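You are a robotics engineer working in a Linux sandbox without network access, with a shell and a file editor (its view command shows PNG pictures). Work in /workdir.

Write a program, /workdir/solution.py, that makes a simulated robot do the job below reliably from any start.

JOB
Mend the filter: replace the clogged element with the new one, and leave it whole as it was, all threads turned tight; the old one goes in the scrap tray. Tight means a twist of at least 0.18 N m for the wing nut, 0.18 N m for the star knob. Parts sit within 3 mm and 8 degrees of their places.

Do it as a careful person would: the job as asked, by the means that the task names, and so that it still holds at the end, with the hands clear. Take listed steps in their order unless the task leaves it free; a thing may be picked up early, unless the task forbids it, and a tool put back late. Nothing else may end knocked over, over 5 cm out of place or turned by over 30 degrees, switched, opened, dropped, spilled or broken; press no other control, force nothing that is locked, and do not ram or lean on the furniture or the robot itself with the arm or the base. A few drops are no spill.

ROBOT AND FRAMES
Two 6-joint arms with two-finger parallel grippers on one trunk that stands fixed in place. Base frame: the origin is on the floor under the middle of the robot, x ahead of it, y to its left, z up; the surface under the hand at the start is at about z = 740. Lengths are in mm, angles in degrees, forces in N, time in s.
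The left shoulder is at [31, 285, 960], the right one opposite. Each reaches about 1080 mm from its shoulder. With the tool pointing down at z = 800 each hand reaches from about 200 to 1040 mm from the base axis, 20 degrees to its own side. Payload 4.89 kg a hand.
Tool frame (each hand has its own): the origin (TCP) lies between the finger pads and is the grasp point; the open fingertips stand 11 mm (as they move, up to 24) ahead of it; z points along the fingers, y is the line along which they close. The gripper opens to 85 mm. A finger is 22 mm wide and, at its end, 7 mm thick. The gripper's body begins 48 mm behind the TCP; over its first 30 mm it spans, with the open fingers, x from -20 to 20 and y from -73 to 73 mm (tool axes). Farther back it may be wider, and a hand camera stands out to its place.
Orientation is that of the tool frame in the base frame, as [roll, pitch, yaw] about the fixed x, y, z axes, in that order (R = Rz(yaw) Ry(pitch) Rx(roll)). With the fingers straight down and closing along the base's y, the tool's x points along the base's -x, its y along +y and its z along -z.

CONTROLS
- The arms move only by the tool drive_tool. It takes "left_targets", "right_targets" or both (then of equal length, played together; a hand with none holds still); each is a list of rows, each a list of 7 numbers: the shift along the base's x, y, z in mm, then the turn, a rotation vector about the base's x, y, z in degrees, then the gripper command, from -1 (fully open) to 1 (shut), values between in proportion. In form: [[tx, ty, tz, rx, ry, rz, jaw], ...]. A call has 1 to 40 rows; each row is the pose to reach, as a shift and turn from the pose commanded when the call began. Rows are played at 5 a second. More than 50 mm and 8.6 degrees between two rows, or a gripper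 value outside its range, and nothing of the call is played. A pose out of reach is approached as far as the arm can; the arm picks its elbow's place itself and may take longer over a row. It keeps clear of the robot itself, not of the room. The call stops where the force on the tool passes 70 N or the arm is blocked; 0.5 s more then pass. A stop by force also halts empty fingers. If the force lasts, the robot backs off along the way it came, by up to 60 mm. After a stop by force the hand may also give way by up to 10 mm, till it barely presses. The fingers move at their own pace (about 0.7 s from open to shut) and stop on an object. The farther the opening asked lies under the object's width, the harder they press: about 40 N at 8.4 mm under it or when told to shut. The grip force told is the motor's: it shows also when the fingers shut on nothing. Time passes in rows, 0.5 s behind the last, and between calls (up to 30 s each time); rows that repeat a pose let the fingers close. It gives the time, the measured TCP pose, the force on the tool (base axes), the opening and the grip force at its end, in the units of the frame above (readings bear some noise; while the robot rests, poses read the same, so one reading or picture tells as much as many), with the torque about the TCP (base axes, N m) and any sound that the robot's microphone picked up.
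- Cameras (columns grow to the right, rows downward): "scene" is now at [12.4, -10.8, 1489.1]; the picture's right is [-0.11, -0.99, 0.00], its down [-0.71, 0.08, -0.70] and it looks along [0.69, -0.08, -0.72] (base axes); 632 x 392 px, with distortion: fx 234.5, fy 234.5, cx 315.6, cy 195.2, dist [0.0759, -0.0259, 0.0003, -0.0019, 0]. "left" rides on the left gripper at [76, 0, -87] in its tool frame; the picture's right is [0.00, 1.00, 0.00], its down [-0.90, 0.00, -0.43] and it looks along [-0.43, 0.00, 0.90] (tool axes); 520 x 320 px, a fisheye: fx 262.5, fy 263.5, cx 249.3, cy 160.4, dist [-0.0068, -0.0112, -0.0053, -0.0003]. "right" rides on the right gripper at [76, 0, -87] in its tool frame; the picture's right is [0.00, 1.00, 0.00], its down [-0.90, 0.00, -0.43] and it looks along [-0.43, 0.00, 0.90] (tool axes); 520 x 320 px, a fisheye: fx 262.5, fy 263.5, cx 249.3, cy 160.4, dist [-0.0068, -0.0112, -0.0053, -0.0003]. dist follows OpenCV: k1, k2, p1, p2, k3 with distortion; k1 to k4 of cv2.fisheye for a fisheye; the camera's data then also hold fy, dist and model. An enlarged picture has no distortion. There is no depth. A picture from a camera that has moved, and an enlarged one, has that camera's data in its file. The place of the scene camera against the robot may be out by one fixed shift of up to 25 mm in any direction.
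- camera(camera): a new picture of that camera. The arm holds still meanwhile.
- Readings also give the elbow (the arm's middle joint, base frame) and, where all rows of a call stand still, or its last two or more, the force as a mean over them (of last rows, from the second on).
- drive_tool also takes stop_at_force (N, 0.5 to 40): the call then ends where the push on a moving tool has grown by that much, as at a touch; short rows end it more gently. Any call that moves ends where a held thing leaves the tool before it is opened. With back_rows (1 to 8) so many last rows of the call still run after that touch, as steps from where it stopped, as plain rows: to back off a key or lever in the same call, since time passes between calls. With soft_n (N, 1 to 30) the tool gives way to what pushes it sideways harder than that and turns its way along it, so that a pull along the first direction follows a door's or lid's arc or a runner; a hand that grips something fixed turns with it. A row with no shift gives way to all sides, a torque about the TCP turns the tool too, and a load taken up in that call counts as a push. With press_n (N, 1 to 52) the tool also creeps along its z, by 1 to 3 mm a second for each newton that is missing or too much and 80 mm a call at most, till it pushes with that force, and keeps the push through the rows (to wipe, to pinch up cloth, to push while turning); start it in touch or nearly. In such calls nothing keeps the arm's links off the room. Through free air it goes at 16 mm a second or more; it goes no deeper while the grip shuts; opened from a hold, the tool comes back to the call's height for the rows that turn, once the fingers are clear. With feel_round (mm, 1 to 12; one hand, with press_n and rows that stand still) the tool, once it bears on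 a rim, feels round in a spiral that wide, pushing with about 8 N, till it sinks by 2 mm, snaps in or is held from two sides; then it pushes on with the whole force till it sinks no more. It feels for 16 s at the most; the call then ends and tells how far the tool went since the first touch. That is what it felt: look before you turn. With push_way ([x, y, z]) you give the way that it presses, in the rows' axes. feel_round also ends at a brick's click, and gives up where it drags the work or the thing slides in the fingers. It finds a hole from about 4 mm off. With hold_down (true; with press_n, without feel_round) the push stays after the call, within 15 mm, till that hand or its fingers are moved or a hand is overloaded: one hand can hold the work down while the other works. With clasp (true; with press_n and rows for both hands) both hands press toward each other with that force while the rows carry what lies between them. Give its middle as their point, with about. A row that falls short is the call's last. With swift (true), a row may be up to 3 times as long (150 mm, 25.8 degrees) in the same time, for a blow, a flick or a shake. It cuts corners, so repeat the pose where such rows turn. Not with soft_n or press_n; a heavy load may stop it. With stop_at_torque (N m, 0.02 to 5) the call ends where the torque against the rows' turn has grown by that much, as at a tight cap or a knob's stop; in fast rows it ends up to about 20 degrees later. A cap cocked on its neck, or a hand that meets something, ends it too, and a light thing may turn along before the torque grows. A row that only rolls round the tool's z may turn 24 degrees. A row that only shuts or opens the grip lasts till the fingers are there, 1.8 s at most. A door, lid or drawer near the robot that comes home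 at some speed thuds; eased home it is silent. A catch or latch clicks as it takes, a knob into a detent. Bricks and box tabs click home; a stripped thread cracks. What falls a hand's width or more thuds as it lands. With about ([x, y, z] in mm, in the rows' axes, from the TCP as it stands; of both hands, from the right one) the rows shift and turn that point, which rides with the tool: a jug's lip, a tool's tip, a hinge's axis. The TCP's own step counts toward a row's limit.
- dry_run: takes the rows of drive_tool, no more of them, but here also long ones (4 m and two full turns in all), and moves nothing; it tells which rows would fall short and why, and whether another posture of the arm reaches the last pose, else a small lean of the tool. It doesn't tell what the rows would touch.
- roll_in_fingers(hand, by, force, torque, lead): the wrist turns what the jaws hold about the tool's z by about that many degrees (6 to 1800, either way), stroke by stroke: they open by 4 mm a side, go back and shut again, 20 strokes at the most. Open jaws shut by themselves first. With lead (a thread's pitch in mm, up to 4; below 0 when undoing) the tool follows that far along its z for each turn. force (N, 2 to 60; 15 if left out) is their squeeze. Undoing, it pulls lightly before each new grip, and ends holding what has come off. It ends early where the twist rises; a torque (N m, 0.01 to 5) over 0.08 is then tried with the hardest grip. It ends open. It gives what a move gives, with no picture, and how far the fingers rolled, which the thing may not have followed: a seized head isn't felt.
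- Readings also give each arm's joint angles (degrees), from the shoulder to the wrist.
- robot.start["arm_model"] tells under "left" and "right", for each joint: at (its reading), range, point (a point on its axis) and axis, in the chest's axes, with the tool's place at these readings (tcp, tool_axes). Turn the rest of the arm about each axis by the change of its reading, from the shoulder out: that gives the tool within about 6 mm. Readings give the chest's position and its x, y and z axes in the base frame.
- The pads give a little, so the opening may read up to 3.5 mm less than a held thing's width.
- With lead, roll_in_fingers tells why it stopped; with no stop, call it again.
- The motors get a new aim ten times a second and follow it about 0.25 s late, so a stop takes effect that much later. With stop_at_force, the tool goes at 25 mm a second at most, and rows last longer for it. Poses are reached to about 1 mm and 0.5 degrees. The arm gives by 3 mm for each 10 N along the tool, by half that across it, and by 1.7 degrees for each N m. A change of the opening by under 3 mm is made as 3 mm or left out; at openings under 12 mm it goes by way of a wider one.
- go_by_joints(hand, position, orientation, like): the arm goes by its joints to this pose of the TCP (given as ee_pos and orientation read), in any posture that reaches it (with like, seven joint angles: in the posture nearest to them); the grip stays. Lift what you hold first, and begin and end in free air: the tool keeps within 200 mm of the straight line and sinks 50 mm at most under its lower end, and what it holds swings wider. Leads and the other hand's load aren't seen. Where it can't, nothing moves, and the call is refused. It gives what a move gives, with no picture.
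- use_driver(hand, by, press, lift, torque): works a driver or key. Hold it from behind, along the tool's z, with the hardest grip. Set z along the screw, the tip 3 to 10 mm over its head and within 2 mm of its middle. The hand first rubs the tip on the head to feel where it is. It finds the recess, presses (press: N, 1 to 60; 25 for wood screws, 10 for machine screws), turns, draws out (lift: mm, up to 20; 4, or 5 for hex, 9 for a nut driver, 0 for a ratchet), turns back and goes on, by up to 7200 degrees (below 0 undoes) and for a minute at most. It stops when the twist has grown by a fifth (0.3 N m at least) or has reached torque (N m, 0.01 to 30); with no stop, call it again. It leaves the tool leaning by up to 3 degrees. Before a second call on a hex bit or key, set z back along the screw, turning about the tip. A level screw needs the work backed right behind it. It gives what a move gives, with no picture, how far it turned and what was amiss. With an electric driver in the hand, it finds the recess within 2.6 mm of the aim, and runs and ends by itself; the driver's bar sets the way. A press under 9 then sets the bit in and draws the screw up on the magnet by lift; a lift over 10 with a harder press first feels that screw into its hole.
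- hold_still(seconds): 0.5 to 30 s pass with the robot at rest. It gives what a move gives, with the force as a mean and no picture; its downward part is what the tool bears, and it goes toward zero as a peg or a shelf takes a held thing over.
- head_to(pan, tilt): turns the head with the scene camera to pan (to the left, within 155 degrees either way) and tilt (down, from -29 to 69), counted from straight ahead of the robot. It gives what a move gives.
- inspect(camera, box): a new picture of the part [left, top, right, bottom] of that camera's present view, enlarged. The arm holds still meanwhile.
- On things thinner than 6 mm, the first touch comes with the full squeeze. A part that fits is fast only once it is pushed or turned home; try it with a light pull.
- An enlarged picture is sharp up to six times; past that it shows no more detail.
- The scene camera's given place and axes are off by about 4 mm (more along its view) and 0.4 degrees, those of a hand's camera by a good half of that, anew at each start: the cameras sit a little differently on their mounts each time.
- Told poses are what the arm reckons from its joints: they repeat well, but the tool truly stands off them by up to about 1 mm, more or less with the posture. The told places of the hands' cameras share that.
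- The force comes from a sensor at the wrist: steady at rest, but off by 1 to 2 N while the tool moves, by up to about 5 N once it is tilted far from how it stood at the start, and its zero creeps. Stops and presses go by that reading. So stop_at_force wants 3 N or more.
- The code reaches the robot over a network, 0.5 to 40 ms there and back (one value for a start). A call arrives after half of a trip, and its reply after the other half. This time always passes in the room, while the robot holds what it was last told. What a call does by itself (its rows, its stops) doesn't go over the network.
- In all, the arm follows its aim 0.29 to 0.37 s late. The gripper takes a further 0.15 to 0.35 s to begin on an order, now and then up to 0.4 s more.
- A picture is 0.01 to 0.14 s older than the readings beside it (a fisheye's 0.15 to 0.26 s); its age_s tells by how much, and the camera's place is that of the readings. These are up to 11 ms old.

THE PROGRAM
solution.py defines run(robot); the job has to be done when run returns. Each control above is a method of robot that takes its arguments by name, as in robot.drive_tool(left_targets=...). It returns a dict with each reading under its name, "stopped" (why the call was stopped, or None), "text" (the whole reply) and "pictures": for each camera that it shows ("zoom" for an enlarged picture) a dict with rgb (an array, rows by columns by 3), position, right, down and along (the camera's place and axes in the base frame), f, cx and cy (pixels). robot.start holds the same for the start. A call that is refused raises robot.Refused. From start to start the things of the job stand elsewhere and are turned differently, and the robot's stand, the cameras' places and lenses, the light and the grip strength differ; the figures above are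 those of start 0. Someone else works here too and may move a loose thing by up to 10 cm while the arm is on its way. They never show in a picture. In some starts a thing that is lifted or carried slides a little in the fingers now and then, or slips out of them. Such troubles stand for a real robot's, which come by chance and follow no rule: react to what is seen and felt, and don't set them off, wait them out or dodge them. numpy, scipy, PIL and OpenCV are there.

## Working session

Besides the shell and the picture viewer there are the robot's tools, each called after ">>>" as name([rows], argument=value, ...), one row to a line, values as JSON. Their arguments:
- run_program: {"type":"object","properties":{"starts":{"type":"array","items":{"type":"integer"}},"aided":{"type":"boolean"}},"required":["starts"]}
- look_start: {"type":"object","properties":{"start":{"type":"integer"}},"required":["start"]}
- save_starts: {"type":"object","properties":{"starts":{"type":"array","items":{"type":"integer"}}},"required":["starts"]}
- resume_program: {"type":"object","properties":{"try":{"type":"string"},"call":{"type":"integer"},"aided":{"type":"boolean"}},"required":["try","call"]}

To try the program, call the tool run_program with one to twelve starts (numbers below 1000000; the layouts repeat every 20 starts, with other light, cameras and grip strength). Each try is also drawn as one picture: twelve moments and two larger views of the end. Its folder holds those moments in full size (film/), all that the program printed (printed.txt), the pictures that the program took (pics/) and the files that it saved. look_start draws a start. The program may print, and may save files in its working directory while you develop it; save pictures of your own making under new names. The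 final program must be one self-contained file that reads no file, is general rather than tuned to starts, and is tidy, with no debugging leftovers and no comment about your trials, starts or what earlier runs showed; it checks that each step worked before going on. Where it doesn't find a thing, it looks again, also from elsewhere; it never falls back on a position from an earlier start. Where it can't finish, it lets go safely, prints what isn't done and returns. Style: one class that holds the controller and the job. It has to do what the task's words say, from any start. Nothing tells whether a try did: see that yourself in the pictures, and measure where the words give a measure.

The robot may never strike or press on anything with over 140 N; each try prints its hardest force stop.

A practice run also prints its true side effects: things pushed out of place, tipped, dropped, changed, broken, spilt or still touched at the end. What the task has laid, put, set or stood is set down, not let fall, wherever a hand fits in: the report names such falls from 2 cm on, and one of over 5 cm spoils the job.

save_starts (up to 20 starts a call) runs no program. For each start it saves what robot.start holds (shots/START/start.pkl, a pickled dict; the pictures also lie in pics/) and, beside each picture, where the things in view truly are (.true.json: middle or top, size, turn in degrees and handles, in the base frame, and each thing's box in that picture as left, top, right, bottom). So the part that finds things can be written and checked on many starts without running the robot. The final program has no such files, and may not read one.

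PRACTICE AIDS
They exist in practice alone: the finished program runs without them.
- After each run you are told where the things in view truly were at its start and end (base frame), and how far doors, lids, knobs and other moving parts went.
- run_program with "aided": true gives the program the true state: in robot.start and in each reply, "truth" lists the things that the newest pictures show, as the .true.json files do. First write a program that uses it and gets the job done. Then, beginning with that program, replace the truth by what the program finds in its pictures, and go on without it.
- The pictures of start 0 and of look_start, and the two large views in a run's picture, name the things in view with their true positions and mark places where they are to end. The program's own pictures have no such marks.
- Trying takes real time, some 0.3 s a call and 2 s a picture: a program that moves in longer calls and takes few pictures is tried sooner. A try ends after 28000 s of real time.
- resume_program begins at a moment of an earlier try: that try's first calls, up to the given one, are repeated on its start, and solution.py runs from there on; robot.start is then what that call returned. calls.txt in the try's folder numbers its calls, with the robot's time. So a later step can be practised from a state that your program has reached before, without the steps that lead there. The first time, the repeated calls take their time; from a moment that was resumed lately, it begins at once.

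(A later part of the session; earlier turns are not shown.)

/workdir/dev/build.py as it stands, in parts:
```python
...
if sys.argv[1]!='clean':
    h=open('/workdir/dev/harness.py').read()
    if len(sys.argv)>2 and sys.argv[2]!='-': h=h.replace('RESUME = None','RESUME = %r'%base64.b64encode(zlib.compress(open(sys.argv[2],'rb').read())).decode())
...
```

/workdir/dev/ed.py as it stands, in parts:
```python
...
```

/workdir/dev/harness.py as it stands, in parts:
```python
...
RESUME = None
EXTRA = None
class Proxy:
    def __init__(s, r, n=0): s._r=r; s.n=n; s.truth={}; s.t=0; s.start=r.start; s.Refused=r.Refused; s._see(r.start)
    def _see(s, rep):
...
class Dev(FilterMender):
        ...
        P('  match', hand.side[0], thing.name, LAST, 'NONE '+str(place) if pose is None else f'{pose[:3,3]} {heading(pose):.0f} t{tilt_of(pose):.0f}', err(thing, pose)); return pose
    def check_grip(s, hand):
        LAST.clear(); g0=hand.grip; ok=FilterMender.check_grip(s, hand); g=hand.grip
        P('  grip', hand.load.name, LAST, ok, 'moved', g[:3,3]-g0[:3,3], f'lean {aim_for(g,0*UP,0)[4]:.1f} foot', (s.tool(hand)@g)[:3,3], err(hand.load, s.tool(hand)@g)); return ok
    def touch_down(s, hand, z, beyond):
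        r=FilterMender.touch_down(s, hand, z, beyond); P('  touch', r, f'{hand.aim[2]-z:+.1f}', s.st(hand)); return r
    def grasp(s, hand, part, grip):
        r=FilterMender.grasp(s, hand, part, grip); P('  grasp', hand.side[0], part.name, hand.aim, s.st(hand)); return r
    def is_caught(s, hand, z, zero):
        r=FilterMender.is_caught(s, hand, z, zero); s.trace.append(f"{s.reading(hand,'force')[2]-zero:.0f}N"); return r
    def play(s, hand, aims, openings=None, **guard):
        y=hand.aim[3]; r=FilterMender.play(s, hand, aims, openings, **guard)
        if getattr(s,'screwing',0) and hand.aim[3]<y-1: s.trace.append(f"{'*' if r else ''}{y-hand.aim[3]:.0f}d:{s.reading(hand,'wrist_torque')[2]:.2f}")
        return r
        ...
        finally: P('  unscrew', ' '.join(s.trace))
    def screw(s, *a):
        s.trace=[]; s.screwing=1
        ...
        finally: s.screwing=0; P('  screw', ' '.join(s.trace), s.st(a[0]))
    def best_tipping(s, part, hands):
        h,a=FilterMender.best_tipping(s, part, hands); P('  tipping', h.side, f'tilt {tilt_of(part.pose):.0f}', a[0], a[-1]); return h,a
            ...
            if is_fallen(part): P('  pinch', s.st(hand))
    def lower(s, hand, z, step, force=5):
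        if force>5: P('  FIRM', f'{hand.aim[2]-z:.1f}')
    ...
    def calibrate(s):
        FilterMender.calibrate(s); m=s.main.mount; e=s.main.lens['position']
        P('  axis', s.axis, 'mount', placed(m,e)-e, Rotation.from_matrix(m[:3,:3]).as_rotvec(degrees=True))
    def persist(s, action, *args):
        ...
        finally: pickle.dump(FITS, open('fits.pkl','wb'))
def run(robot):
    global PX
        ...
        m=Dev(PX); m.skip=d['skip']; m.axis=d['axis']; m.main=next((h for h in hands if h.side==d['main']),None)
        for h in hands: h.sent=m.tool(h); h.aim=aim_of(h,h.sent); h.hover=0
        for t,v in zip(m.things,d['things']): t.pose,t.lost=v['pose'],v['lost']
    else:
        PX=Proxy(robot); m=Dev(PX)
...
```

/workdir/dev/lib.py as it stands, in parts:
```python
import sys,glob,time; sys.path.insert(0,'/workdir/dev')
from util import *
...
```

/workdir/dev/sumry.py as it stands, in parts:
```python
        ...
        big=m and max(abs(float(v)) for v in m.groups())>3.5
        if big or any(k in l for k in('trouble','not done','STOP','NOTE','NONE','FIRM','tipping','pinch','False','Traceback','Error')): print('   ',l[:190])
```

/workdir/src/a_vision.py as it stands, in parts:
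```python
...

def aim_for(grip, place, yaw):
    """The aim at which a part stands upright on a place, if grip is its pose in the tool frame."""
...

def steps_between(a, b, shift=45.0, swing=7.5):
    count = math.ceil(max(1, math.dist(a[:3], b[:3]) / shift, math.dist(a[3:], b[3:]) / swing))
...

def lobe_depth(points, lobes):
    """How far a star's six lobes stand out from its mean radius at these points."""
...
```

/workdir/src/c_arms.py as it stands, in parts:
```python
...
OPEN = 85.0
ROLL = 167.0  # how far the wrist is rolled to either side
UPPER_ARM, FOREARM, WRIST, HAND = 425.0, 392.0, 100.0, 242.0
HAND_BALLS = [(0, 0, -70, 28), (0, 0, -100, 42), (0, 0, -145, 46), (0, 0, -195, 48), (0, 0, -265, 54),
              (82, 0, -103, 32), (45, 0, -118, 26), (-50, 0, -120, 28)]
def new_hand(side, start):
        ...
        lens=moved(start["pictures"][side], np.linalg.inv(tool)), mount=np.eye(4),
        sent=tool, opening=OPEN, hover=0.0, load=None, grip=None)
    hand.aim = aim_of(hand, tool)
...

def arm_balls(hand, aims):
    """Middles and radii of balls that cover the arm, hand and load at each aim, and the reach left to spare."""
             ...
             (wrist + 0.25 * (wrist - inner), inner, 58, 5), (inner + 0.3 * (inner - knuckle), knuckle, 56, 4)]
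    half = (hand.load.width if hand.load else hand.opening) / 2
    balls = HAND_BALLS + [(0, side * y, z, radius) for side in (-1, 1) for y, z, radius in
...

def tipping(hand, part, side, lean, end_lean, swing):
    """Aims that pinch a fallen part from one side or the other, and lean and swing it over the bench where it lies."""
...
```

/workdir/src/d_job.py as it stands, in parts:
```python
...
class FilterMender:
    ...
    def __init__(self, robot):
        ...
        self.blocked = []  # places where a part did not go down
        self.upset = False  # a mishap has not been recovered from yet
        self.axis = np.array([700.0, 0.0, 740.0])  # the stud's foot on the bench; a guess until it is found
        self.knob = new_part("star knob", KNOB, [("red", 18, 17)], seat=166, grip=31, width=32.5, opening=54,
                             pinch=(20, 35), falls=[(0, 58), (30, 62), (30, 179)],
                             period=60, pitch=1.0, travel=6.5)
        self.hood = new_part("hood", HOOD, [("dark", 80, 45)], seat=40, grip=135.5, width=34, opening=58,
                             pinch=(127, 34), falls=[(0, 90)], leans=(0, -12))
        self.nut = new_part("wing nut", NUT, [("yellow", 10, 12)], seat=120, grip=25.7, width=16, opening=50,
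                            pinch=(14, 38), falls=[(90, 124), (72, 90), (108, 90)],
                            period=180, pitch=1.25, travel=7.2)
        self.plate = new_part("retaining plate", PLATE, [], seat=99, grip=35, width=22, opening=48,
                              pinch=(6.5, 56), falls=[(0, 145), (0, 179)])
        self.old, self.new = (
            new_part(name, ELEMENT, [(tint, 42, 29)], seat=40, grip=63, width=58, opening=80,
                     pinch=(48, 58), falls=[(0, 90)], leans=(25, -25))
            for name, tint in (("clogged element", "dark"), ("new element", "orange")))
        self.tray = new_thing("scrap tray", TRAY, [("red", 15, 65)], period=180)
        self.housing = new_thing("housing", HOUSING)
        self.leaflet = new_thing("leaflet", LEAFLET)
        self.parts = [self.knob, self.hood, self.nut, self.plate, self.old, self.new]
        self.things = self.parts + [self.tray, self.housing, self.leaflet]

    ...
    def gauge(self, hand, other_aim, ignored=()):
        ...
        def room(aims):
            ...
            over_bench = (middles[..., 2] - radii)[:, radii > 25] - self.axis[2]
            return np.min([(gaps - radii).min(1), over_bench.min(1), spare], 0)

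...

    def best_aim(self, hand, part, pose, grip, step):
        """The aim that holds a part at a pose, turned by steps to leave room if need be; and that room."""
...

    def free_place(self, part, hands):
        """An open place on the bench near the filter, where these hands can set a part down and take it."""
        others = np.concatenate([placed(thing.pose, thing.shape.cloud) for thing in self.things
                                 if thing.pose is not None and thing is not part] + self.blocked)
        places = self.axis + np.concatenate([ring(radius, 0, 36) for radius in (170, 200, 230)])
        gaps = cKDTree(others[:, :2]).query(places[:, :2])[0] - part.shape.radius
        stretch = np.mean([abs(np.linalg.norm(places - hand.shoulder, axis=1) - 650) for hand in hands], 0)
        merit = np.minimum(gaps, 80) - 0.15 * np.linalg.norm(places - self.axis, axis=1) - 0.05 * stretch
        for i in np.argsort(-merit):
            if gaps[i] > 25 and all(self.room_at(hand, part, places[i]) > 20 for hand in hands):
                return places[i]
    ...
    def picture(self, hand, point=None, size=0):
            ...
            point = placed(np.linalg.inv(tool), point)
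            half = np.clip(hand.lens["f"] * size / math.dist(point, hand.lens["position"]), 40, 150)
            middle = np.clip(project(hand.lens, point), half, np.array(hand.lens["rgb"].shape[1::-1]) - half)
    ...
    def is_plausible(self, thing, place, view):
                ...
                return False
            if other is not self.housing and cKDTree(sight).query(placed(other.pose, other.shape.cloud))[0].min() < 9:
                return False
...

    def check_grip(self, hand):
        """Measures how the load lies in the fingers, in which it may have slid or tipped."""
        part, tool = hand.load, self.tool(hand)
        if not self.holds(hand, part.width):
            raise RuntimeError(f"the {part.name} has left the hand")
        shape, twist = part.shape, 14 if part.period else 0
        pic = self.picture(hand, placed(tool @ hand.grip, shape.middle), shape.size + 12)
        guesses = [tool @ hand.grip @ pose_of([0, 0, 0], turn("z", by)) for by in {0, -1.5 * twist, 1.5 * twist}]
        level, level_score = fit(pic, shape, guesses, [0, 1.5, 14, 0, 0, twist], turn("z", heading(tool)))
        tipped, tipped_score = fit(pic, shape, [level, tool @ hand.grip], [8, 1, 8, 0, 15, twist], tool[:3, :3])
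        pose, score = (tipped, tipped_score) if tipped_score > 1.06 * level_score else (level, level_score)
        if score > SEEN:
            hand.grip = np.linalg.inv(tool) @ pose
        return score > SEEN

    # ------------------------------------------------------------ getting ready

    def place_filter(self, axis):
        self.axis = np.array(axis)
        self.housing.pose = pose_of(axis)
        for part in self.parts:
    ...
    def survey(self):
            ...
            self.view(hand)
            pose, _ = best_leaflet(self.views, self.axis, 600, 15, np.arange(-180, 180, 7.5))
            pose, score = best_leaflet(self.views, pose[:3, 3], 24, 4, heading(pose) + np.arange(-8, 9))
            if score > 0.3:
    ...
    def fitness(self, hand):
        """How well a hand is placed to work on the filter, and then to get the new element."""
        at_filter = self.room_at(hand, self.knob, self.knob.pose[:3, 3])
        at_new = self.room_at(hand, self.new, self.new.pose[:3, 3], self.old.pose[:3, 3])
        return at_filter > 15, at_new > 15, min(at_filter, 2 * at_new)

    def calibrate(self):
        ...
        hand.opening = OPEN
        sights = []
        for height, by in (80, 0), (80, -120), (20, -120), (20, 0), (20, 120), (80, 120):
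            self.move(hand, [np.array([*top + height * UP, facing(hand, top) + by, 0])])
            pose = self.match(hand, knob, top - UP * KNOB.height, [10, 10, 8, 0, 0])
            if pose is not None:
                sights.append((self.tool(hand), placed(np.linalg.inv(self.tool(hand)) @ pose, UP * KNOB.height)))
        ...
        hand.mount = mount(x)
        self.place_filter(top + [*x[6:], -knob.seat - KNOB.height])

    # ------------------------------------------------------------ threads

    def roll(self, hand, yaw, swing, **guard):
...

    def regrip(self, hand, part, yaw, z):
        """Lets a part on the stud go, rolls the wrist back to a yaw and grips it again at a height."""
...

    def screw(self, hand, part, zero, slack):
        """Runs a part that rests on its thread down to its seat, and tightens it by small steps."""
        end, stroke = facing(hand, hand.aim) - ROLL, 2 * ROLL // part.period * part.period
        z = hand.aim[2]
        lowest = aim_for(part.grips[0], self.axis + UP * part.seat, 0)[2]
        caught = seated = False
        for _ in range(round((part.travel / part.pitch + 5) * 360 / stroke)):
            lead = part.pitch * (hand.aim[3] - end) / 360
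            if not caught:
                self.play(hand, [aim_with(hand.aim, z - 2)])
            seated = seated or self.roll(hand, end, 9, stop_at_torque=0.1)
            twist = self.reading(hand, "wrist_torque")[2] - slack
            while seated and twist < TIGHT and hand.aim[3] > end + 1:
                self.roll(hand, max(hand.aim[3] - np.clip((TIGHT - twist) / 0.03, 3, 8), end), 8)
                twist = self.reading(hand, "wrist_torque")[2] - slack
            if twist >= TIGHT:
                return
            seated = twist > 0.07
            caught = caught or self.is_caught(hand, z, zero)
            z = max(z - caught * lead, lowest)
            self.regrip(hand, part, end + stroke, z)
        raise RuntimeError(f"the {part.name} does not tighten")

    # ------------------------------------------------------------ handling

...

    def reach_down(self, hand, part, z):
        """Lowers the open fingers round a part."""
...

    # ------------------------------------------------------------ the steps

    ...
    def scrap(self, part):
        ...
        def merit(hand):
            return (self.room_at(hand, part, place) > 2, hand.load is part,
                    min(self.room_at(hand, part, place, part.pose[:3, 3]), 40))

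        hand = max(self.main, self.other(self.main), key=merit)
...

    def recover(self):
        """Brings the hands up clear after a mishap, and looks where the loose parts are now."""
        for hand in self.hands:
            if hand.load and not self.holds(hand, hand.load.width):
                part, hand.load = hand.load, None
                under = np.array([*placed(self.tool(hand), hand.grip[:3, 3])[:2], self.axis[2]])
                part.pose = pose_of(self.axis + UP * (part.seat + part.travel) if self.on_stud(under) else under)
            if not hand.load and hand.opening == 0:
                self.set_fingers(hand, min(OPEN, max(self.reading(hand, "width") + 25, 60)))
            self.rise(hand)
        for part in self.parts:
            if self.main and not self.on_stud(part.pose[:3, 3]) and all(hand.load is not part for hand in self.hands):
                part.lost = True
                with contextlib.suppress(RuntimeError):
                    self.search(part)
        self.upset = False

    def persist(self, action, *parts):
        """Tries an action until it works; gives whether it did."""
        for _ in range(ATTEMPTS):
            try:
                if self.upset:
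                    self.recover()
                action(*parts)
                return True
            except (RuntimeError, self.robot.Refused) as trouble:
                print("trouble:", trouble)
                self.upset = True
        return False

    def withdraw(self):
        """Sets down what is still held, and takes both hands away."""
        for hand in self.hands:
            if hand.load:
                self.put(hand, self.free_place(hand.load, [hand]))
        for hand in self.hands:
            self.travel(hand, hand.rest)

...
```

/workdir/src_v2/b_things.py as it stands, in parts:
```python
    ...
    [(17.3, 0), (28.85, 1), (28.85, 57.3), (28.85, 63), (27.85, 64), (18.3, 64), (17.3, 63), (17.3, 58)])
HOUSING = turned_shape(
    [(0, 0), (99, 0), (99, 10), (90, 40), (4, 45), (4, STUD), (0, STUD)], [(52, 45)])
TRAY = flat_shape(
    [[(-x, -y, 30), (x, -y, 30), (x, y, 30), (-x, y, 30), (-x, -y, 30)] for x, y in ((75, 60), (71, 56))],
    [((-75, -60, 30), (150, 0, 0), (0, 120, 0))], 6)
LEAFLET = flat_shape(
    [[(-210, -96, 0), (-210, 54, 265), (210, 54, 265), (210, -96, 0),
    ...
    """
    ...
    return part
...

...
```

```bash
cd /workdir; cat > /tmp/h.py <<'E'
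import sys; sys.path.insert(0,'/workdir/dev')
from lib import *
V,G=module()
import re
R=[]
for run in ['028_start17','028_start11','028_start7','028_start13','028_start6','028_start5','028_start8','028_start10']:
    L=open(f'runs/{run}/printed.txt').read()
    ax=np.array([float(x) for x in re.search(r'axis \[([^\]]+)\]',L).group(1).split()])
    for f in sorted(glob.glob(f'runs/{run}/pics/*_left.png')+glob.glob(f'runs/{run}/pics/*_right.png')):
        p=load(f); d=np.linalg.norm(p['position']-ax); 
        if V.in_view(p,ax+V.ring(100,0,8)).all() and d<480: R.append((f,p,ax))
print(len(R))
def sq(a,z): return V.edges_along([(-a,-a,z),(a,-a,z),(a,a,z),(-a,a,z),(-a,-a,z)],5)
for z in range(0,14,2): print(z,[round(float(np.mean([V.edge_score(p,1.2,sq(a,z)+ax) for f,p,ax in R])),2) for a in range(60,69)])
def rg(r,z):
    P=V.ring(r,z,60); return np.stack([P,P@V.turn('z',1).T],1)
for z in range(38,52,2): print(z,[round(float(np.mean([V.edge_score(p,1.2,rg(a,z)+ax) for f,p,ax in R])),2) for a in range(46,56)])
# oblique views
c=[(-np.hypot(*(p['position']-ax)[:2])/(p['position']-ax)[2],i) for i,(f,p,ax) in enumerate(R)]; c.sort()
ims=[]
for _,i in c[:12:2]:
    f,p,ax=R[i]; u=V.project(p,ax+[0,0,30]); im=cv2.resize(cv2.getRectSubPix(p['rgb'],(150,150),tuple(map(float,u))),None,fx=3,fy=3,interpolation=cv2.INTER_CUBIC); print(f,p['position']-ax)
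    pts=[(85,16*np.cos(a),24+16*np.sin(a)) for a in np.arange(0,6.3,.4)]+[(-57+a,b,6) for a in(-6,6) for b in range(-35,36,10)]+[(a,b,13) for a in(-55,55) for b in(-55,55)]
    for q in (V.project(p,np.array(pts)+ax)-u+74.5+.5)*3-.5: cv2.circle(im,tuple(int(round(x)) for x in q),1,(0,255,0),-1)
    ims.append(im)
sheet(ims,3,'/tmp/o.png')
E
python3 /tmp/h.py
```

```text
68
0 [0.27, 0.29, 0.32, 0.34, 0.37, 0.39, 0.41, 0.4, 0.38]
2 [0.25, 0.29, 0.32, 0.35, 0.38, 0.4, 0.4, 0.39, 0.38]
4 [0.24, 0.28, 0.32, 0.35, 0.38, 0.4, 0.4, 0.38, 0.37]
6 [0.24, 0.27, 0.31, 0.35, 0.38, 0.4, 0.39, 0.38, 0.36]
8 [0.24, 0.27, 0.3, 0.33, 0.36, 0.38, 0.38, 0.37, 0.34]
10 [0.25, 0.27, 0.29, 0.31, 0.34, 0.35, 0.35, 0.35, 0.33]
12 [0.26, 0.26, 0.28, 0.29, 0.31, 0.33, 0.33, 0.32, 0.32]
38 [0.39, 0.41, 0.41, 0.41, 0.41, 0.41, 0.39, 0.36, 0.35, 0.33]
40 [0.4, 0.42, 0.43, 0.44, 0.42, 0.4, 0.37, 0.35, 0.33, 0.32]
42 [0.39, 0.42, 0.44, 0.44, 0.43, 0.4, 0.36, 0.34, 0.32, 0.3]
44 [0.39, 0.41, 0.43, 0.43, 0.43, 0.4, 0.36, 0.34, 0.31, 0.28]
46 [0.39, 0.41, 0.42, 0.42, 0.41, 0.4, 0.37, 0.34, 0.3, 0.28]
48 [0.37, 0.39, 0.4, 0.4, 0.39, 0.38, 0.36, 0.33, 0.3, 0.28]
50 [0.35, 0.37, 0.38, 0.38, 0.37, 0.36, 0.34, 0.31, 0.3, 0.28]
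runs/028_start5/pics/180_right.png [-251.39  147.83  273.1 ]
runs/028_start11/pics/183_right.png [-225.51  175.37  273.2 ]
runs/028_start11/pics/391_right.png [-274.51   33.67  266.9 ]
runs/028_start7/pics/338_right.png [-255.9   -79.68  260.3 ]
runs/028_start7/pics/361_right.png [-254.9   -80.38  260.4 ]
runs/028_start7/pics/291_right.png [-254.1   -80.68  260.6 ]
```

View /tmp/o.png

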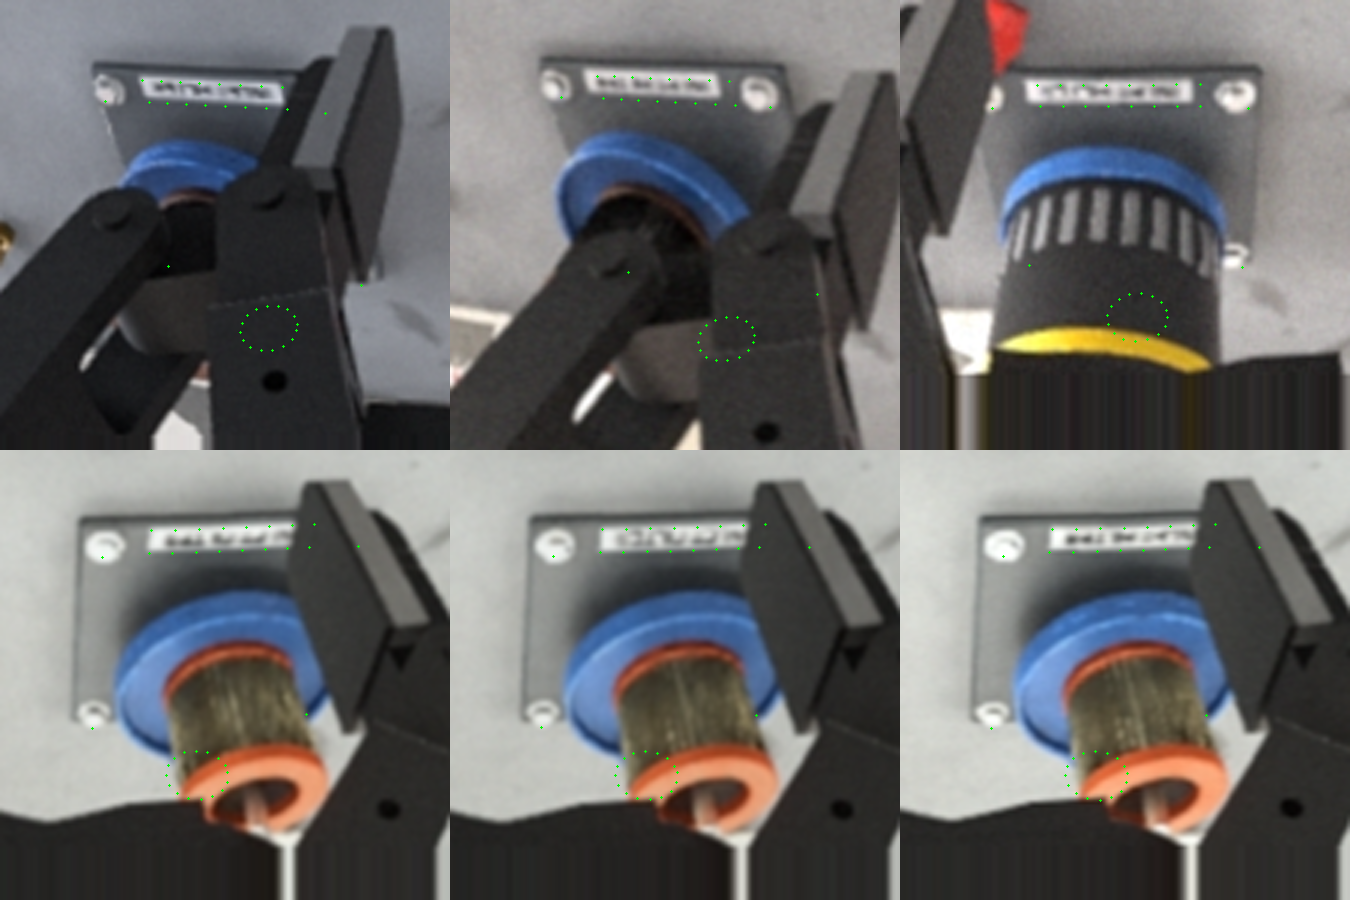

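```bash
cd /workdir; cp -r src src_v3; cat > /tmp/e.py <<'E'
import sys; sys.path.insert(0,'/workdir/dev')
from ed import *
sub(B,'''HOUSING = turned_shape(
    [(0, 0), (99, 0), (99, 10), (90, 40), (4, 45), (4, STUD), (0, STUD)], [(52, 45)])
TRAY = flat_shape(
    [[(-x, -y, 30), (x, -y, 30), (x, y, 30), (-x, y, 30), (-x, -y, 30)] for x, y in ((75, 60), (71, 56))],
    [((-75, -60, 30), (150, 0, 0), (0, 120, 0))], 6)
''','''DISH = turned_shape(
    [(0, 30), (50, 30), (50, 44), (4, 44), (4, STUD), (0, STUD)], [(50, 44)])
BASE = flat_shape(  # with its label on one side and the nozzle on the other
    [rectangle(-65, 65, 65, 5), rectangle(-62, -50, 34, 5)],
    [((-65, -65, 8), (130, 0, 0), (0, 130, 0)), ((50, -18, 38), (30, 0, 0), (0, 36, 0)),
     ((80, -18, 10), (0, 36, 0), (0, 0, 28))], 4)
TRAY = flat_shape(
    [rectangle(-75, 75, 60, 30), rectangle(-71, 71, 56, 30)],
    [((-75, -60, 30), (150, 0, 0), (0, 120, 0))], 6)
''')
sub(A,'''def lobe_depth(''','''def rectangle(x0, x1, y, z):
    return [(x0, -y, z), (x1, -y, z), (x1, y, z), (x0, y, z), (x0, -y, z)]


def lobe_depth(''')
sub(B,'''def best_leaflet(pics, centre, reach, step, yaws):
    """The pose round a centre at which these pictures best show the leaflet, and its score."""''','''def best_stance(shape, pics, centre, reach, step, yaws):
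    """The upright pose round a centre at which these pictures best show a flat-faced shape, and its score."""''')
sub(B,'np.float32(LEAFLET.edges @','np.float32(shape.edges @')
E
python3 /tmp/e.py; cat > /tmp/h.py <<'E'
import sys; sys.path.insert(0,'/workdir/dev')
from lib import *
V,G=module(['src/a_vision.py','src/b_things.py'])
import re
for d in sorted(glob.glob('runs/028_*')+glob.glob('runs/019_*')):
    L=open(f'{d}/printed.txt').read()
    ax=np.array([float(x) for x in re.search(r'axis \[([^\]]+)\]',L).group(1).split()])
    n=int(re.search(r'\[(\d+) \d+\] STEP calibrate',L).group(1))
    fs=[f for f in sorted(glob.glob(f'{d}/pics/*_left.png')+glob.glob(f'{d}/pics/*_right.png')) if 0<int(f.split('/')[-1][:3])<=n+6]
    P=[dict(load(f),tool=1) for f in fs]
    s=[V.best_stance(V.BASE,P,ax,4,2,[y])[1] for y in range(0,360,5)]
    o=np.argsort(s)[::-1]; b=o[0]; far=[i for i in o if abs(V.wrap((i-b)*5))>30][0]
    print(d,len(P),b*5,round(float(s[b]),3),far*5,round(float(s[far]),3))
E
python3 /tmp/h.py
```

```text
runs/019_start1 2 5 0.431 270 0.398
runs/019_start12 2 275 0.368 185 0.353
runs/019_start2 2 5 0.444 270 0.413
runs/019_start3 2 0 0.412 270 0.34
runs/019_start4 4 85 0.33 265 0.309
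runs/019_start9 4 90 0.362 270 0.355
runs/028_start10 2 0 0.404 90 0.358
runs/028_start11 2 5 0.448 95 0.447
runs/028_start13 2 5 0.454 105 0.394
runs/028_start15 2 355 0.42 265 0.385
runs/028_start16 2 5 0.436 275 0.371
runs/028_start17 4 0 0.383 115 0.338
runs/028_start18 4 85 0.391 270 0.346
runs/028_start19 2 0 0.421 270 0.364
runs/028_start5 2 5 0.412 275 0.34
runs/028_start6 2 5 0.484 95 0.439
runs/028_start7 2 5 0.436 275 0.392
runs/028_start8 2 5 0.44 275 0.377
```

```bash
cd /workdir; cat > /tmp/e.py <<'E'
import sys; sys.path.insert(0,'/workdir/dev')
from ed import *
# ---- vision / poses
cut(A,'def aim_for(','def steps_between','')
sub(A,'shift=45.0, swing=7.5','shift=45.0, swing=7.0')
# ---- things
sub(B,'''    [((-65, -65, 8), (130, 0, 0), (0, 130, 0)), ((50, -18, 38), (30, 0, 0), (0, 36, 0)),
     ((80, -18, 10), (0, 36, 0), (0, 0, 28))], 4)''','''    [((-65, -65, 5), (130, 0, 0), (0, 130, 0)), ((50, -18, 38), (30, 0, 0), (0, 36, 0)),
     ((80, -18, 10), (0, 36, 0), (0, 0, 28))]
    + [((x, y, 11), (8, 0, 0), (0, 8, 0)) for x in (-59, 51) for y in (-59, 51)], 4)''')
sub(B,"pinch: where it is held then, as (height, width).","pinch: where it is held then, as (height, opening).")
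# ---- arms
sub(C,'''ROLL = 167.0  # how far the wrist is rolled to either side
''','''ROLL = 167.0  # how far the wrist is rolled to either side
LEANS = (-40, 62)  # how far the hand can lean close over the bench
''')
sub(C,"sent=tool, opening=OPEN, hover=0.0, load=None, grip=None)","sent=tool, opening=OPEN, hover=0.0, load=None, grip=None, width=0.0)")
sub(C,"half = (hand.load.width if hand.load else hand.opening) / 2","half = (hand.width if hand.load else hand.opening) / 2")
sub(C,'''def arm_balls(''','''def aim_for(part, grip, place, yaw):
    """The aim at which a part rests on a place, as upright as can be, if grip is its pose in the tool frame."""
    aim = np.array([0, 0, 0, yaw, np.clip(math.degrees(math.atan2(grip[0, 2], -grip[2, 2])), *LEANS)])
    tool = tool_pose(aim)
    fingertips = placed(tool, np.array([(-11, 0, TIP), (11, 0, TIP)]))
    aim[:3] = place - [*(tool @ grip)[:2, 3], min(lowest(part.shape, tool @ grip), *fingertips[:, 2])]
    return aim


def arm_balls(''')
cut(C,'def tipping(',None,'''def pinches(hand, part):
    """Yields aims from all round at which the fingers can shut on a part as it lies, each with its awkwardness."""
    top, bench = part.pose[:3, 2], lowest(part.shape, part.pose)
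    square = math.degrees(math.atan2(top[1], top[0])) if abs(top[2]) < 0.95 else heading(part.pose)
    point = placed(part.pose, UP * part.pinch[0])
    offsets = placed(part.pose, part.shape.edges[:, 0]) - point
    low_wing = part.shape.wing is not None and abs(part.pose[2, 0]) > 0.15  # leaning pads may miss its tip
    for skew, lean, lift in itertools.product(range(0, 360, 30), (-40, -28, -15, 0, 15, 30, 45), (0, 7)):
        ahead, sideways, _ = turn("z", square + skew).T
        span = offsets[abs(offsets @ ahead) < 15] @ sideways
        if np.ptp(span) < part.pinch[1] - 10:
            fingers = tool_pose([0, 0, 0, square + skew, lean])[:3, :3]
            corner = np.array([-11 * np.sign(lean), 0, TIP])  # the pads' lowest point
            inward = 12 * UP - corner
            on_pad = corner + inward * min(1, (point[2] - bench - 1) / (fingers @ inward)[2])
            position = point + sideways * (span.min() + span.max()) / 2 + lift * UP - fingers @ on_pad
            yield (aim_of(hand, pose_of(position, fingers)),
                   15 * bool(skew % 90) + 5 * lift + abs(lean) * (1.5 if low_wing else 0.1))
''')
# ---- job
sub(D,'pinch=(20, 35)','pinch=(20, 56)'); sub(D,'pinch=(127, 34)','pinch=(127, 56)')
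sub(D,'pinch=(14, 38), falls=[(90, 124), (72, 90), (108, 90)]','pinch=(14, 58), falls=[(90, 124), (72, 90), (108, 90), (90, 179)]')
sub(D,'pinch=(6.5, 56)','pinch=(6.5, 76)'); sub(D,'pinch=(48, 58)','pinch=(48, 80)')
sub(D,'''        self.housing = new_thing("housing", HOUSING)
''','''        self.dish, self.base = new_thing("dish", DISH), new_thing("base", BASE)
''')
sub(D,'[self.tray, self.housing, self.leaflet]','[self.tray, self.dish, self.base, self.leaflet]')
sub(D,'return np.min([(gaps - radii).min(1), over_bench.min(1), spare], 0)','return np.min([(gaps - radii).min(1), 4 * over_bench.min(1), spare], 0)')
cut(D,'    def best_aim(','    def free_place(','''    def loose_parts(self):
        """The parts that are neither on the stud nor in a hand."""
        return [part for part in self.parts if part.pose is not None and not self.on_stud(part.pose[:3, 3])
                and all(hand.load is not part for hand in self.hands)]

    def best_aim(self, hand, part, pose, grip, step):
        """The aim that holds a part at a pose, turned by steps to leave room if need be; and that room."""
        place = pose[:3, 3]
        ignored = [part] + [thing for thing in self.things if thing.pose is not None
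                            and thing is not self.leaflet and apart(thing.pose[:3, 3], place) < 15]
        room = self.gauge(hand, self.other(hand).rest, ignored)
        unturned = wrap(heading(pose) - heading(tool_pose(aim_for(part, grip, place, 0)) @ grip), part.period or 360)
        turns = step * np.arange(-(360 // step), 360 // step + 1)
        aims = np.array([aim_for(part, grip, place, unturned + by) for by in turns])
        hovers = np.array([self.hover_over(aim, place) for aim in aims])
        rooms = np.min([room(aims), room((aims + hovers) / 2), room(hovers)], 0)
        best = np.argmax(np.minimum(rooms, 50) - 0.05 * abs(turns))
        return aims[best], rooms[best]

    def room_at(self, hand, part, place):
        """The room that a hand has to stand a part on a place, or to take it from there."""
        return max(self.best_aim(hand, part, pose_of(place), grip, 30)[1]
                   for grip in ([hand.grip] if hand.load is part else part.grips))

    def best_grip(self, hand, part, *places):
        """The way to take a part that leaves a hand enough room where it is and at these places; and that room."""
        hand.opening = part.opening
        rooms = [min([self.best_aim(hand, part, part.pose, grip, part.period or 15)[1]]
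                     + [self.best_aim(hand, part, pose_of(place), grip, 30)[1] for place in places])
                 for grip in part.grips]
        best = np.argmax(np.minimum(rooms, 40))
        return part.grips[best], rooms[best]

    def can_take(self, hand, part, *places):
        return not is_fallen(part) and self.best_grip(hand, part, *places)[1] > 4

    def best_pinch(self, part):
        """The hand and the aim with room to pinch a part from which it is best brought upright; or None."""
        options = []
        for hand in self.hands:
            hand.opening = part.pinch[1]
            room = self.gauge(hand, self.other(hand).rest, [part])
            for aim, awkwardness in pinches(hand, part):
                gap = room([aim_with(aim, aim[2] + by) for by in (0, 20, 50, 100, HOVER)]).min()
                if gap > 2:
                    grip = np.linalg.inv(tool_pose(aim)) @ part.pose
                    tilt = tilt_of(tool_pose(aim_for(part, grip, self.axis, 0)) @ grip)
                    merit = 0.5 * min(gap, 30) + 12 * (hand is self.main) - awkwardness - tilt
                    options.append((merit + self.dice.uniform(0, 6 * self.attempt), hand, aim))
        return max(options, key=lambda option: option[0])[1:] if options else None

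''')
sub(D,'''        self.upset = False  # a mishap has not been recovered from yet
''','''        self.upset = False  # a mishap has not been recovered from yet
        self.attempt, self.dice = 0, np.random.default_rng(0)  # what keeps failing is tried in other ways
''')
sub(D,"thing is not part] + self.blocked)","thing is not part] + self.blocked[-2:])")
sub(D,'''        merit = np.minimum(gaps, 80) - 0.15 * np.linalg.norm(places - self.axis, axis=1) - 0.05 * stretch
''','''        merit = (np.minimum(gaps, 80) - 0.15 * np.linalg.norm(places - self.axis, axis=1) - 0.05 * stretch
                 - 0.3 * np.maximum(520 - places[:, 0], 0))  # well in from the bench's near edge
''')
sub(D,"if other is not self.housing and cKDTree","if other is not self.base and other is not self.dish and cKDTree")
cut(D,'    def check_grip(','    # ------------------------------------------------------------ getting ready','''    def check_grip(self, hand):
        """Measures how the load lies in the fingers, in which it may have slid or tipped."""
        part, tool = hand.load, self.tool(hand)
        if not self.holds(hand, hand.width):
            raise RuntimeError(f"the {part.name} has left the hand")
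        shape, twist, last = part.shape, 14 if part.period else 0, tool @ hand.grip
        pic = self.picture(hand, placed(last, shape.middle), shape.size + 12)
        guesses = [last @ pose_of([0, 0, 0], turn("z", by)) for by in {0, -1.5 * twist, 1.5 * twist}]
        level, level_score = fit(pic, shape, guesses, [0, 1.5, 14, 0, 0, twist], turn("z", heading(tool)))
        guesses = [level] + [nudged(shape, last, tool[:3, :3], np.array([0, 0, 0, 0, by, 0])) for by in (-25, 0, 25)]
        tipped, tipped_score = fit(pic, shape, guesses, [8, 1, 8, 0, 15, twist], tool[:3, :3])
        pose, score = (tipped, tipped_score) if tipped_score > 1.06 * level_score else (level, level_score)
        if score > SEEN:
            hand.grip = np.linalg.inv(tool) @ pose
            if tilt_of(pose) > 15:
                raise RuntimeError(f"the {part.name} has tipped in the fingers")

''')
sub(D,"self.housing.pose = pose_of(axis)","self.dish.pose, self.base.pose = pose_of(axis), pose_of(axis)")
sub(D,"best_leaflet(self.views, self.axis, 600","best_stance(LEAFLET, self.views, self.axis, 600")
sub(D,"best_leaflet(self.views, pose[:3, 3], 24","best_stance(LEAFLET, self.views, pose[:3, 3], 24")
sub(D,'''        at_filter = self.room_at(hand, self.knob, self.knob.pose[:3, 3])
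        at_new = self.room_at(hand, self.new, self.new.pose[:3, 3], self.old.pose[:3, 3])
''','''        at_filter = self.best_grip(hand, self.knob)[1]
        at_new = self.best_grip(hand, self.new, self.old.pose[:3, 3])[1]
''')
sub(D,'''        sights = []
''','''        sights, views = [], []
''')
sub(D,'''            pose = self.match(hand, knob, top - UP * KNOB.height, [10, 10, 8, 0, 0])
''','''            if height > 50:
                views.append(self.picture(hand, self.axis, 110))
            pose = self.match(hand, knob, top - UP * KNOB.height, [10, 10, 8, 0, 0])
''')
sub(D,'''        self.place_filter(top + [*x[6:], -knob.seat - KNOB.height])
''','''        self.place_filter(top + [*x[6:], -knob.seat - KNOB.height])
        views = [moved(view, view["tool"] @ hand.mount @ np.linalg.inv(view["tool"])) for view in views]
        self.base.pose, _ = best_stance(BASE, views, self.axis, 2, 1, np.arange(-180, 180, 2))
''')
cut(D,'    def regrip(','    def screw(','''    def regrip(self, hand, part, aim):
        """Lets a part on the stud go, rolls the wrist back and grips it again at an aim."""
        level = aim_with(aim, yaw=hand.aim[3])
        back = steps_between(level, aim, swing=23.5)
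        self.play(hand, [level, level, *back, aim, aim], [0] + [part.opening] * (len(back) + 2) + [0])
        if not self.holds(hand, part.width):
            raise RuntimeError(f"the {part.name} is not between the fingers")

    def is_caught(self, hand, z, zero):
        """Whether a thread holds the gripped part down against a light pull from a height, straight up the stud."""
        give = 0.15 * (self.reading(hand, "force") - zero)
        self.play(hand, [aim_with(hand.aim + [*give, 0, 0], z + 3.5)] * 4)
        return (self.reading(hand, "force") - zero)[2] < -3

    def unscrew(self, hand, part, zero):
        """Undoes a gripped part stroke by stroke, till it comes away with a pull."""
        start, ahead = hand.aim, facing(hand, hand.aim)
        z, highest = start[2], start[2] + self.axis[2] + part.seat + part.travel - part.pose[2, 3]
        for _ in range(round((part.travel / part.pitch + 4) * 360 / part.stroke)):
            if not self.is_caught(hand, z, zero) or z > highest - part.pitch / 2:
                if not self.play(hand, steps_between(hand.aim, aim_with(hand.aim, z + 12), 1.5), stop_at_force=8):
                    return
            back = (hand.aim[3] - ahead + ROLL + 1) // part.period * part.period
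            self.regrip(hand, part, aim_with(start, z, hand.aim[3] - back))
            z = min(z + part.pitch * (ahead + ROLL - hand.aim[3]) / 360, highest)
            if self.roll(hand, ahead + ROLL, 23.5, stop_at_torque=1.3):
                break
        raise RuntimeError(f"the {part.name} does not come off")

''')
cut(D,'    def screw(','    # ------------------------------------------------------------ handling','''    def screw(self, hand, part, zero, slack):
        """Runs a part that rests on its thread down to its seat, and tightens it by small steps."""
        start, end = hand.aim, facing(hand, hand.aim) - ROLL
        z, deepest = start[2], aim_for(part, part.grips[0], self.axis + UP * part.seat, 0)[2]
        caught = seated = False
        for _ in range(round((part.travel / part.pitch + 5) * 360 / part.stroke)):
            lead = part.pitch * (hand.aim[3] - end) / 360
            if not caught:
                self.play(hand, [aim_with(hand.aim, z - 2)])
            seated = seated or self.roll(hand, end, 9, stop_at_torque=0.1)
            twist = self.reading(hand, "wrist_torque")[2] - slack
            while seated and twist < TIGHT and hand.aim[3] > end + 1:
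                self.roll(hand, max(hand.aim[3] - np.clip((TIGHT - twist) / 0.03, 3, 8), end), 8)
                twist = self.reading(hand, "wrist_torque")[2] - slack
            if twist >= TIGHT:
                return
            seated = twist > 0.07
            caught = caught or self.is_caught(hand, z, zero)
            z = max(z - caught * lead, deepest)
            self.regrip(hand, part, aim_with(start, z, end + part.stroke))
        raise RuntimeError(f"the {part.name} does not tighten")

''')
sub(B,"pitch=pitch, travel=travel)","pitch=pitch, travel=travel, stroke=period and 330 // period * period)")
cut(D,'    def reach_down(','    # ------------------------------------------------------------ the steps','''    def reach_down(self, hand, part, z, short):
        """Lowers the open fingers round a part; they may end a little short of z."""
        if self.lower(hand, z, 5) and self.lower(hand, z, 5, force=9) and hand.aim[2] > z + short:
            raise RuntimeError(f"the fingers met something on their way to the {part.name}")

    def grasp(self, hand, part, grip):
        """Shuts the fingers on a part where it is seen to be; gives the force and twist read just before."""
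        step = part.period or 15
        hand.opening = part.opening
        aim, _ = self.best_aim(hand, part, part.pose, grip, step)
        self.travel(hand, self.hover_over(aim, part.pose[:3, 3]))
        self.examine(hand, part)
        if is_fallen(part):
            raise RuntimeError(f"the {part.name} has fallen over")
        aim, room = self.best_aim(hand, part, part.pose, grip, step)
        if room < 1:
            raise RuntimeError(f"there is no room to take the {part.name}")
        self.travel(hand, aim_with(aim, hand.aim[2]))
        self.reach_down(hand, part, aim[2], 3)
        place, part.lost = part.pose[:3, 3], False
        if not self.on_stud(place):
            self.examine(hand, part)
            if apart(part.pose[:3, 3], place) > 4:
                raise RuntimeError(f"the {part.name} has moved")
        zero, slack = self.reading(hand, "force"), self.reading(hand, "wrist_torque")[2]
        self.set_fingers(hand, 0)
        if not self.holds(hand, part.width):
            raise RuntimeError(f"the fingers missed the {part.name}")
        return zero, slack

    def lift(self, hand, part, grip):
        hand.load, hand.grip, hand.width = part, grip, self.reading(hand, "width")
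        self.rise(hand)

    def take(self, hand, part, *places):
        """Lifts a standing part clear, held so that it can be put on these places."""
        zero, _ = self.grasp(hand, part, self.best_grip(hand, part, *places)[0])
        grip = np.linalg.inv(self.tool(hand)) @ part.pose
        if part.pitch and self.on_stud(part.pose[:3, 3]):
            self.unscrew(hand, part, zero)
        self.lift(hand, part, grip)

    def pinch(self, hand, aim, part):
        """Lifts a part clear however it lies."""
        self.travel(hand, aim_with(aim, aim[2] + HOVER))
        self.reach_down(hand, part, aim[2], 8)
        self.set_fingers(hand, 0)
        if self.reading(hand, "width") < 5:
            raise RuntimeError(f"the fingers missed the {part.name}")
        self.lift(hand, part, np.linalg.inv(self.tool(hand)) @ part.pose)

    def carry(self, hand, place):
        """Takes the load over a place; gives the aim at which it will rest there."""
        aim, _ = self.best_aim(hand, hand.load, pose_of(place), hand.grip, 15)
        self.travel(hand, self.hover_over(aim, place))
        return aim

    def let_go(self, hand, pose, opening):
        hand.load.pose, hand.load = pose, None
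        self.set_fingers(hand, opening)
        self.rise(hand)

    def put(self, hand, place):
        """Sets the load down upright on a place; lets go only once it is felt and seen to stand there."""
        part = hand.load
        yaw = self.carry(hand, place)[3]
        self.check_grip(hand)
        aim = aim_for(part, hand.grip, place, yaw)
        self.move(hand, [self.hover_over(aim, place)])
        hand.hover = hand.aim[2]
        touched = self.touch_down(hand, aim[2], 8)
        self.check_grip(hand)
        pose = self.tool(hand) @ hand.grip
        if not touched or pose[2, 3] > place[2] + 3:
            raise RuntimeError(f"the {part.name} does not go down on its place")
        self.let_go(hand, pose_of([*pose[:2, 3], place[2]], turn("z", heading(pose))), part.opening)
        self.examine(hand, part)

    def lay_down(self, hand):
        """Lays the load on an open place, as upright as its grip allows, to be looked at and taken anew."""
        part = hand.load
        place = self.free_place(part, [hand])
        z = self.carry(hand, place)[2]
        if self.lower(hand, z - 20, 3.5) and hand.aim[2] > z + 20:
            self.blocked.append(place[None])
            raise RuntimeError(f"something is under the {part.name}")
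        part.lost = True
        self.let_go(hand, self.tool(hand) @ hand.grip, max(part.opening, part.pinch[1]))

    def bring_out(self, part, taker):
        """Moves a part to an open place where a hand can take it; gives whether it could be got hold of."""
        for hand in self.main, self.other(self.main):
            if self.can_take(hand, part):
                self.take(hand, part)
                self.put(hand, self.free_place(part, [hand, taker]))
                return True
        pinch = None if self.on_stud(part.pose[:3, 3]) else self.best_pinch(part)
        if pinch:
            self.pinch(*pinch, part)
            self.lay_down(pinch[0])
        return bool(pinch)

    def make_room(self, part):
        """Moves the nearest loose part away from one that can't be got hold of."""
        place = self.place_of(part)
        near = [other for other in self.loose_parts() if other is not part and apart(self.place_of(other), place) < 160]
        for other in sorted(near, key=lambda other: apart(self.place_of(other), place) - other.shape.height):
            self.locate(other)
            if self.bring_out(other, self.main):
                return
        raise RuntimeError(f"there is no room to get hold of the {part.name}")

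    def fetch(self, hand, part, *places):
        """Gets a part into a hand; first stands it up or brings it into the open if need be."""
        for _ in range(6):
            if part.lost:
                self.locate(part)
            if self.can_take(hand, part, *places):
                return self.take(hand, part, *places)
            if not self.bring_out(part, hand):
                self.make_room(part)
        raise RuntimeError(f"the {part.name} does not stand where it can be taken")

''')
sub(D,'''            return (self.room_at(hand, part, place) > 2, hand.load is part,
                    min(self.room_at(hand, part, place, part.pose[:3, 3]), 40))
''','''            return self.room_at(hand, part, place) > 4, is_fallen(part) or min(self.best_grip(hand, part, place)[1], 40)
''')
cut(D,'    def recover(','    def run(','''    def recover(self):
        """Brings the hands up clear after a mishap, looks where the loose parts are now, and frees the hands."""
        for hand in self.hands:
            if hand.load and not self.holds(hand, hand.width):
                part, hand.load = hand.load, None
                under = np.array([*placed(self.tool(hand), hand.grip[:3, 3])[:2], self.axis[2]])
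                part.pose = pose_of(self.axis + UP * (part.seat + part.travel) if self.on_stud(under) else under)
            if not hand.load and hand.opening == 0:
                self.set_fingers(hand, min(OPEN, max(self.reading(hand, "width") + 25, 60)))
            self.rise(hand)
        for part in self.loose_parts():
            part.lost = True
            with contextlib.suppress(RuntimeError):
                self.search(part)
        for hand in self.hands:
            if hand.load:
                self.lay_down(hand)
        self.upset = False

    def persist(self, action, *parts):
        """Tries an action until it works; gives whether it did."""
        for self.attempt in range(ATTEMPTS):
            try:
                if self.upset:
                    self.recover()
                action(*parts)
                return True
            except (RuntimeError, self.robot.Refused) as trouble:
                print("trouble:", trouble)
                self.upset = True
        return False

    def withdraw(self):
        for hand in self.hands:
            self.travel(hand, hand.rest)

''')
E
python3 /tmp/e.py; cat > /tmp/e2.py <<'E'
import sys; sys.path.insert(0,'/workdir/dev')
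from ed import *
H='/workdir/dev/harness.py'
cut(H,"    def check_grip(","    def touch_down(",'''    def check_grip(s, hand):
        LAST.clear(); g0=hand.grip; part=hand.load
        try: FilterMender.check_grip(s, hand)
        finally:
            g=hand.grip
            P('  grip', part.name, LAST, max(LAST+[0])>SEEN, 'moved', g[:3,3]-g0[:3,3], f'tilt {tilt_of(s.tool(hand)@g):.1f} foot', (s.tool(hand)@g)[:3,3], err(part, s.tool(hand)@g))
''')
sub(H,'''s.trace.append(f"{s.reading(hand,'force')[2]-zero:.0f}N")''','''s.trace.append(f"{(s.reading(hand,'force')-zero)[2]:.0f}N/{np.hypot(*(s.reading(hand,'force')-zero)[:2]):.0f}")''')
cut(H,"    def best_tipping(","    def lower(",'''    def best_pinch(s, part):
        r=FilterMender.best_pinch(s, part); P('  best pinch', part.name, f'tilt {tilt_of(part.pose):.0f} at {s.place_of(part)-s.axis}', r and (r[0].side, r[1])); return r
    def lift(s, hand, part, grip):
        if part.lost: P('  pinched', s.st(hand))
        FilterMender.lift(s, hand, part, grip)
    def let_go(s, hand, pose, opening):
        if hand.load.lost: P('  laid', hand.load.name, f'tilt {tilt_of(pose):.0f} low {lowest(hand.load.shape,pose)-s.axis[2]:.1f}', hand.aim, s.st(hand))
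        FilterMender.let_go(s, hand, pose, opening)
    def make_room(s, part):
        P('  MAKE ROOM', part.name); FilterMender.make_room(s, part)
''')
sub(H,'''        y=hand.aim[3]; r=FilterMender.play(s, hand, aims, openings, **guard)
''','''        if DROPS and hand.load and openings is None and getattr(s,'drops',0)<DROPS[1] and len(aims)>4:
            if not hasattr(s,'rng'): s.rng=np.random.default_rng(int(abs(s.reading(s.hands[0],'force')).sum()*1e3+s.axis[0]*1e3+DROPS[2]))
            k=s.rng.geometric(DROPS[0]/(4 if guard else 1))
            if k<len(aims)-3 and not (guard and k>len(aims)-12):
                s.drops=getattr(s,'drops',0)+1
                FilterMender.play(s, hand, list(aims[:k+3]), [0]*k+[min(85,hand.width+7)]*3, **guard)
                P('  DROP', hand.load.name, (s.tool(hand)@hand.grip)[:3,3]-s.axis); hand.opening=0; FilterMender.play(s, hand, [hand.aim]*5)
                raise RuntimeError('injected drop')
        y=hand.aim[3]; r=FilterMender.play(s, hand, aims, openings, **guard)
''')
sub(H,"EXTRA = None\n","EXTRA = None\nDROPS = None\n")
sub(H,"P('  axis', s.axis,","P('  axis', s.axis, 'base', round(heading(s.base.pose)),")
sub(H,"h.aim=aim_of(h,h.sent); h.hover=0","h.aim=aim_of(h,h.sent); h.hover=0; h.width=0")
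sub(H,"        for t,v in zip(m.things,d['things']): t.pose,t.lost=v['pose'],v['lost']\n","""        for t in m.things:
            v=next((v for v in d['things'] if v['name']==t.name),None) or next(v for v in d['things'] if v['name']=='housing')
            t.pose,t.lost=v['pose'],v['lost']
""")
sub('/workdir/dev/sumry.py',"'tipping','pinch'","'DROP','laid','ROOM','pinch'")
E
python3 /tmp/e2.py; python3 dev/build.py dev runs/028_start11/state_328.pkl; awk 'length>120{print FILENAME": "FNR}' src/*.py
```

```text
1392 lines
src/d_job.py: 295
```

```bash
cd /workdir; cat > /tmp/e.py <<'E'
import sys; sys.path.insert(0,'/workdir/dev')
from ed import *
sub(D,'''        views = [moved(view, view["tool"] @ hand.mount @ np.linalg.inv(view["tool"])) for view in views]
        self.base.pose, _ = best_stance(BASE, views, self.axis, 2, 1, np.arange(-180, 180, 2))
''','''        self.base.pose, _ = best_stance(BASE, views, self.axis, 6, 1.5, np.arange(-180, 180, 2))
        self.base.pose[:3, 3] = self.axis
''')
sub(D,"for radius in (170, 200, 230)]","for radius in (170, 200, 230, 280)]")
sub(D,'''        for i in np.argsort(-merit):
            if gaps[i] > 25 and all(self.room_at(hand, part, places[i]) > 20 for hand in hands):''','''        for least, i in itertools.product((20, 5), np.argsort(-merit)):
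            if gaps[i] > 25 and all(self.room_at(hand, part, places[i]) > least for hand in hands):''')
sub(D,'''            return self.room_at(hand, part, place) > 4, is_fallen(part) or min(self.best_grip(hand, part, place)[1], 40)
''','''            direct = 0 if is_fallen(part) else self.best_grip(hand, part, place)[1]
            return self.room_at(hand, part, place) > 4, min(direct, 40)
''')
E
python3 /tmp/e.py; awk 'length>120{print FILENAME": "FNR}' src/*.py; cat > dev/x_upset.py <<'E'
def EXTRA(m):
    m.upset=True; m.robot.n=PX.n
    for h in m.hands: h.opening=0 if m.reading(h,'width')<10 else m.reading(h,'width')
    m.run()
E
python3 dev/build.py dev runs/028_start11/state_328.pkl dev/x_upset.py
```

```text
src/d_job.py: 295
1397 lines
```

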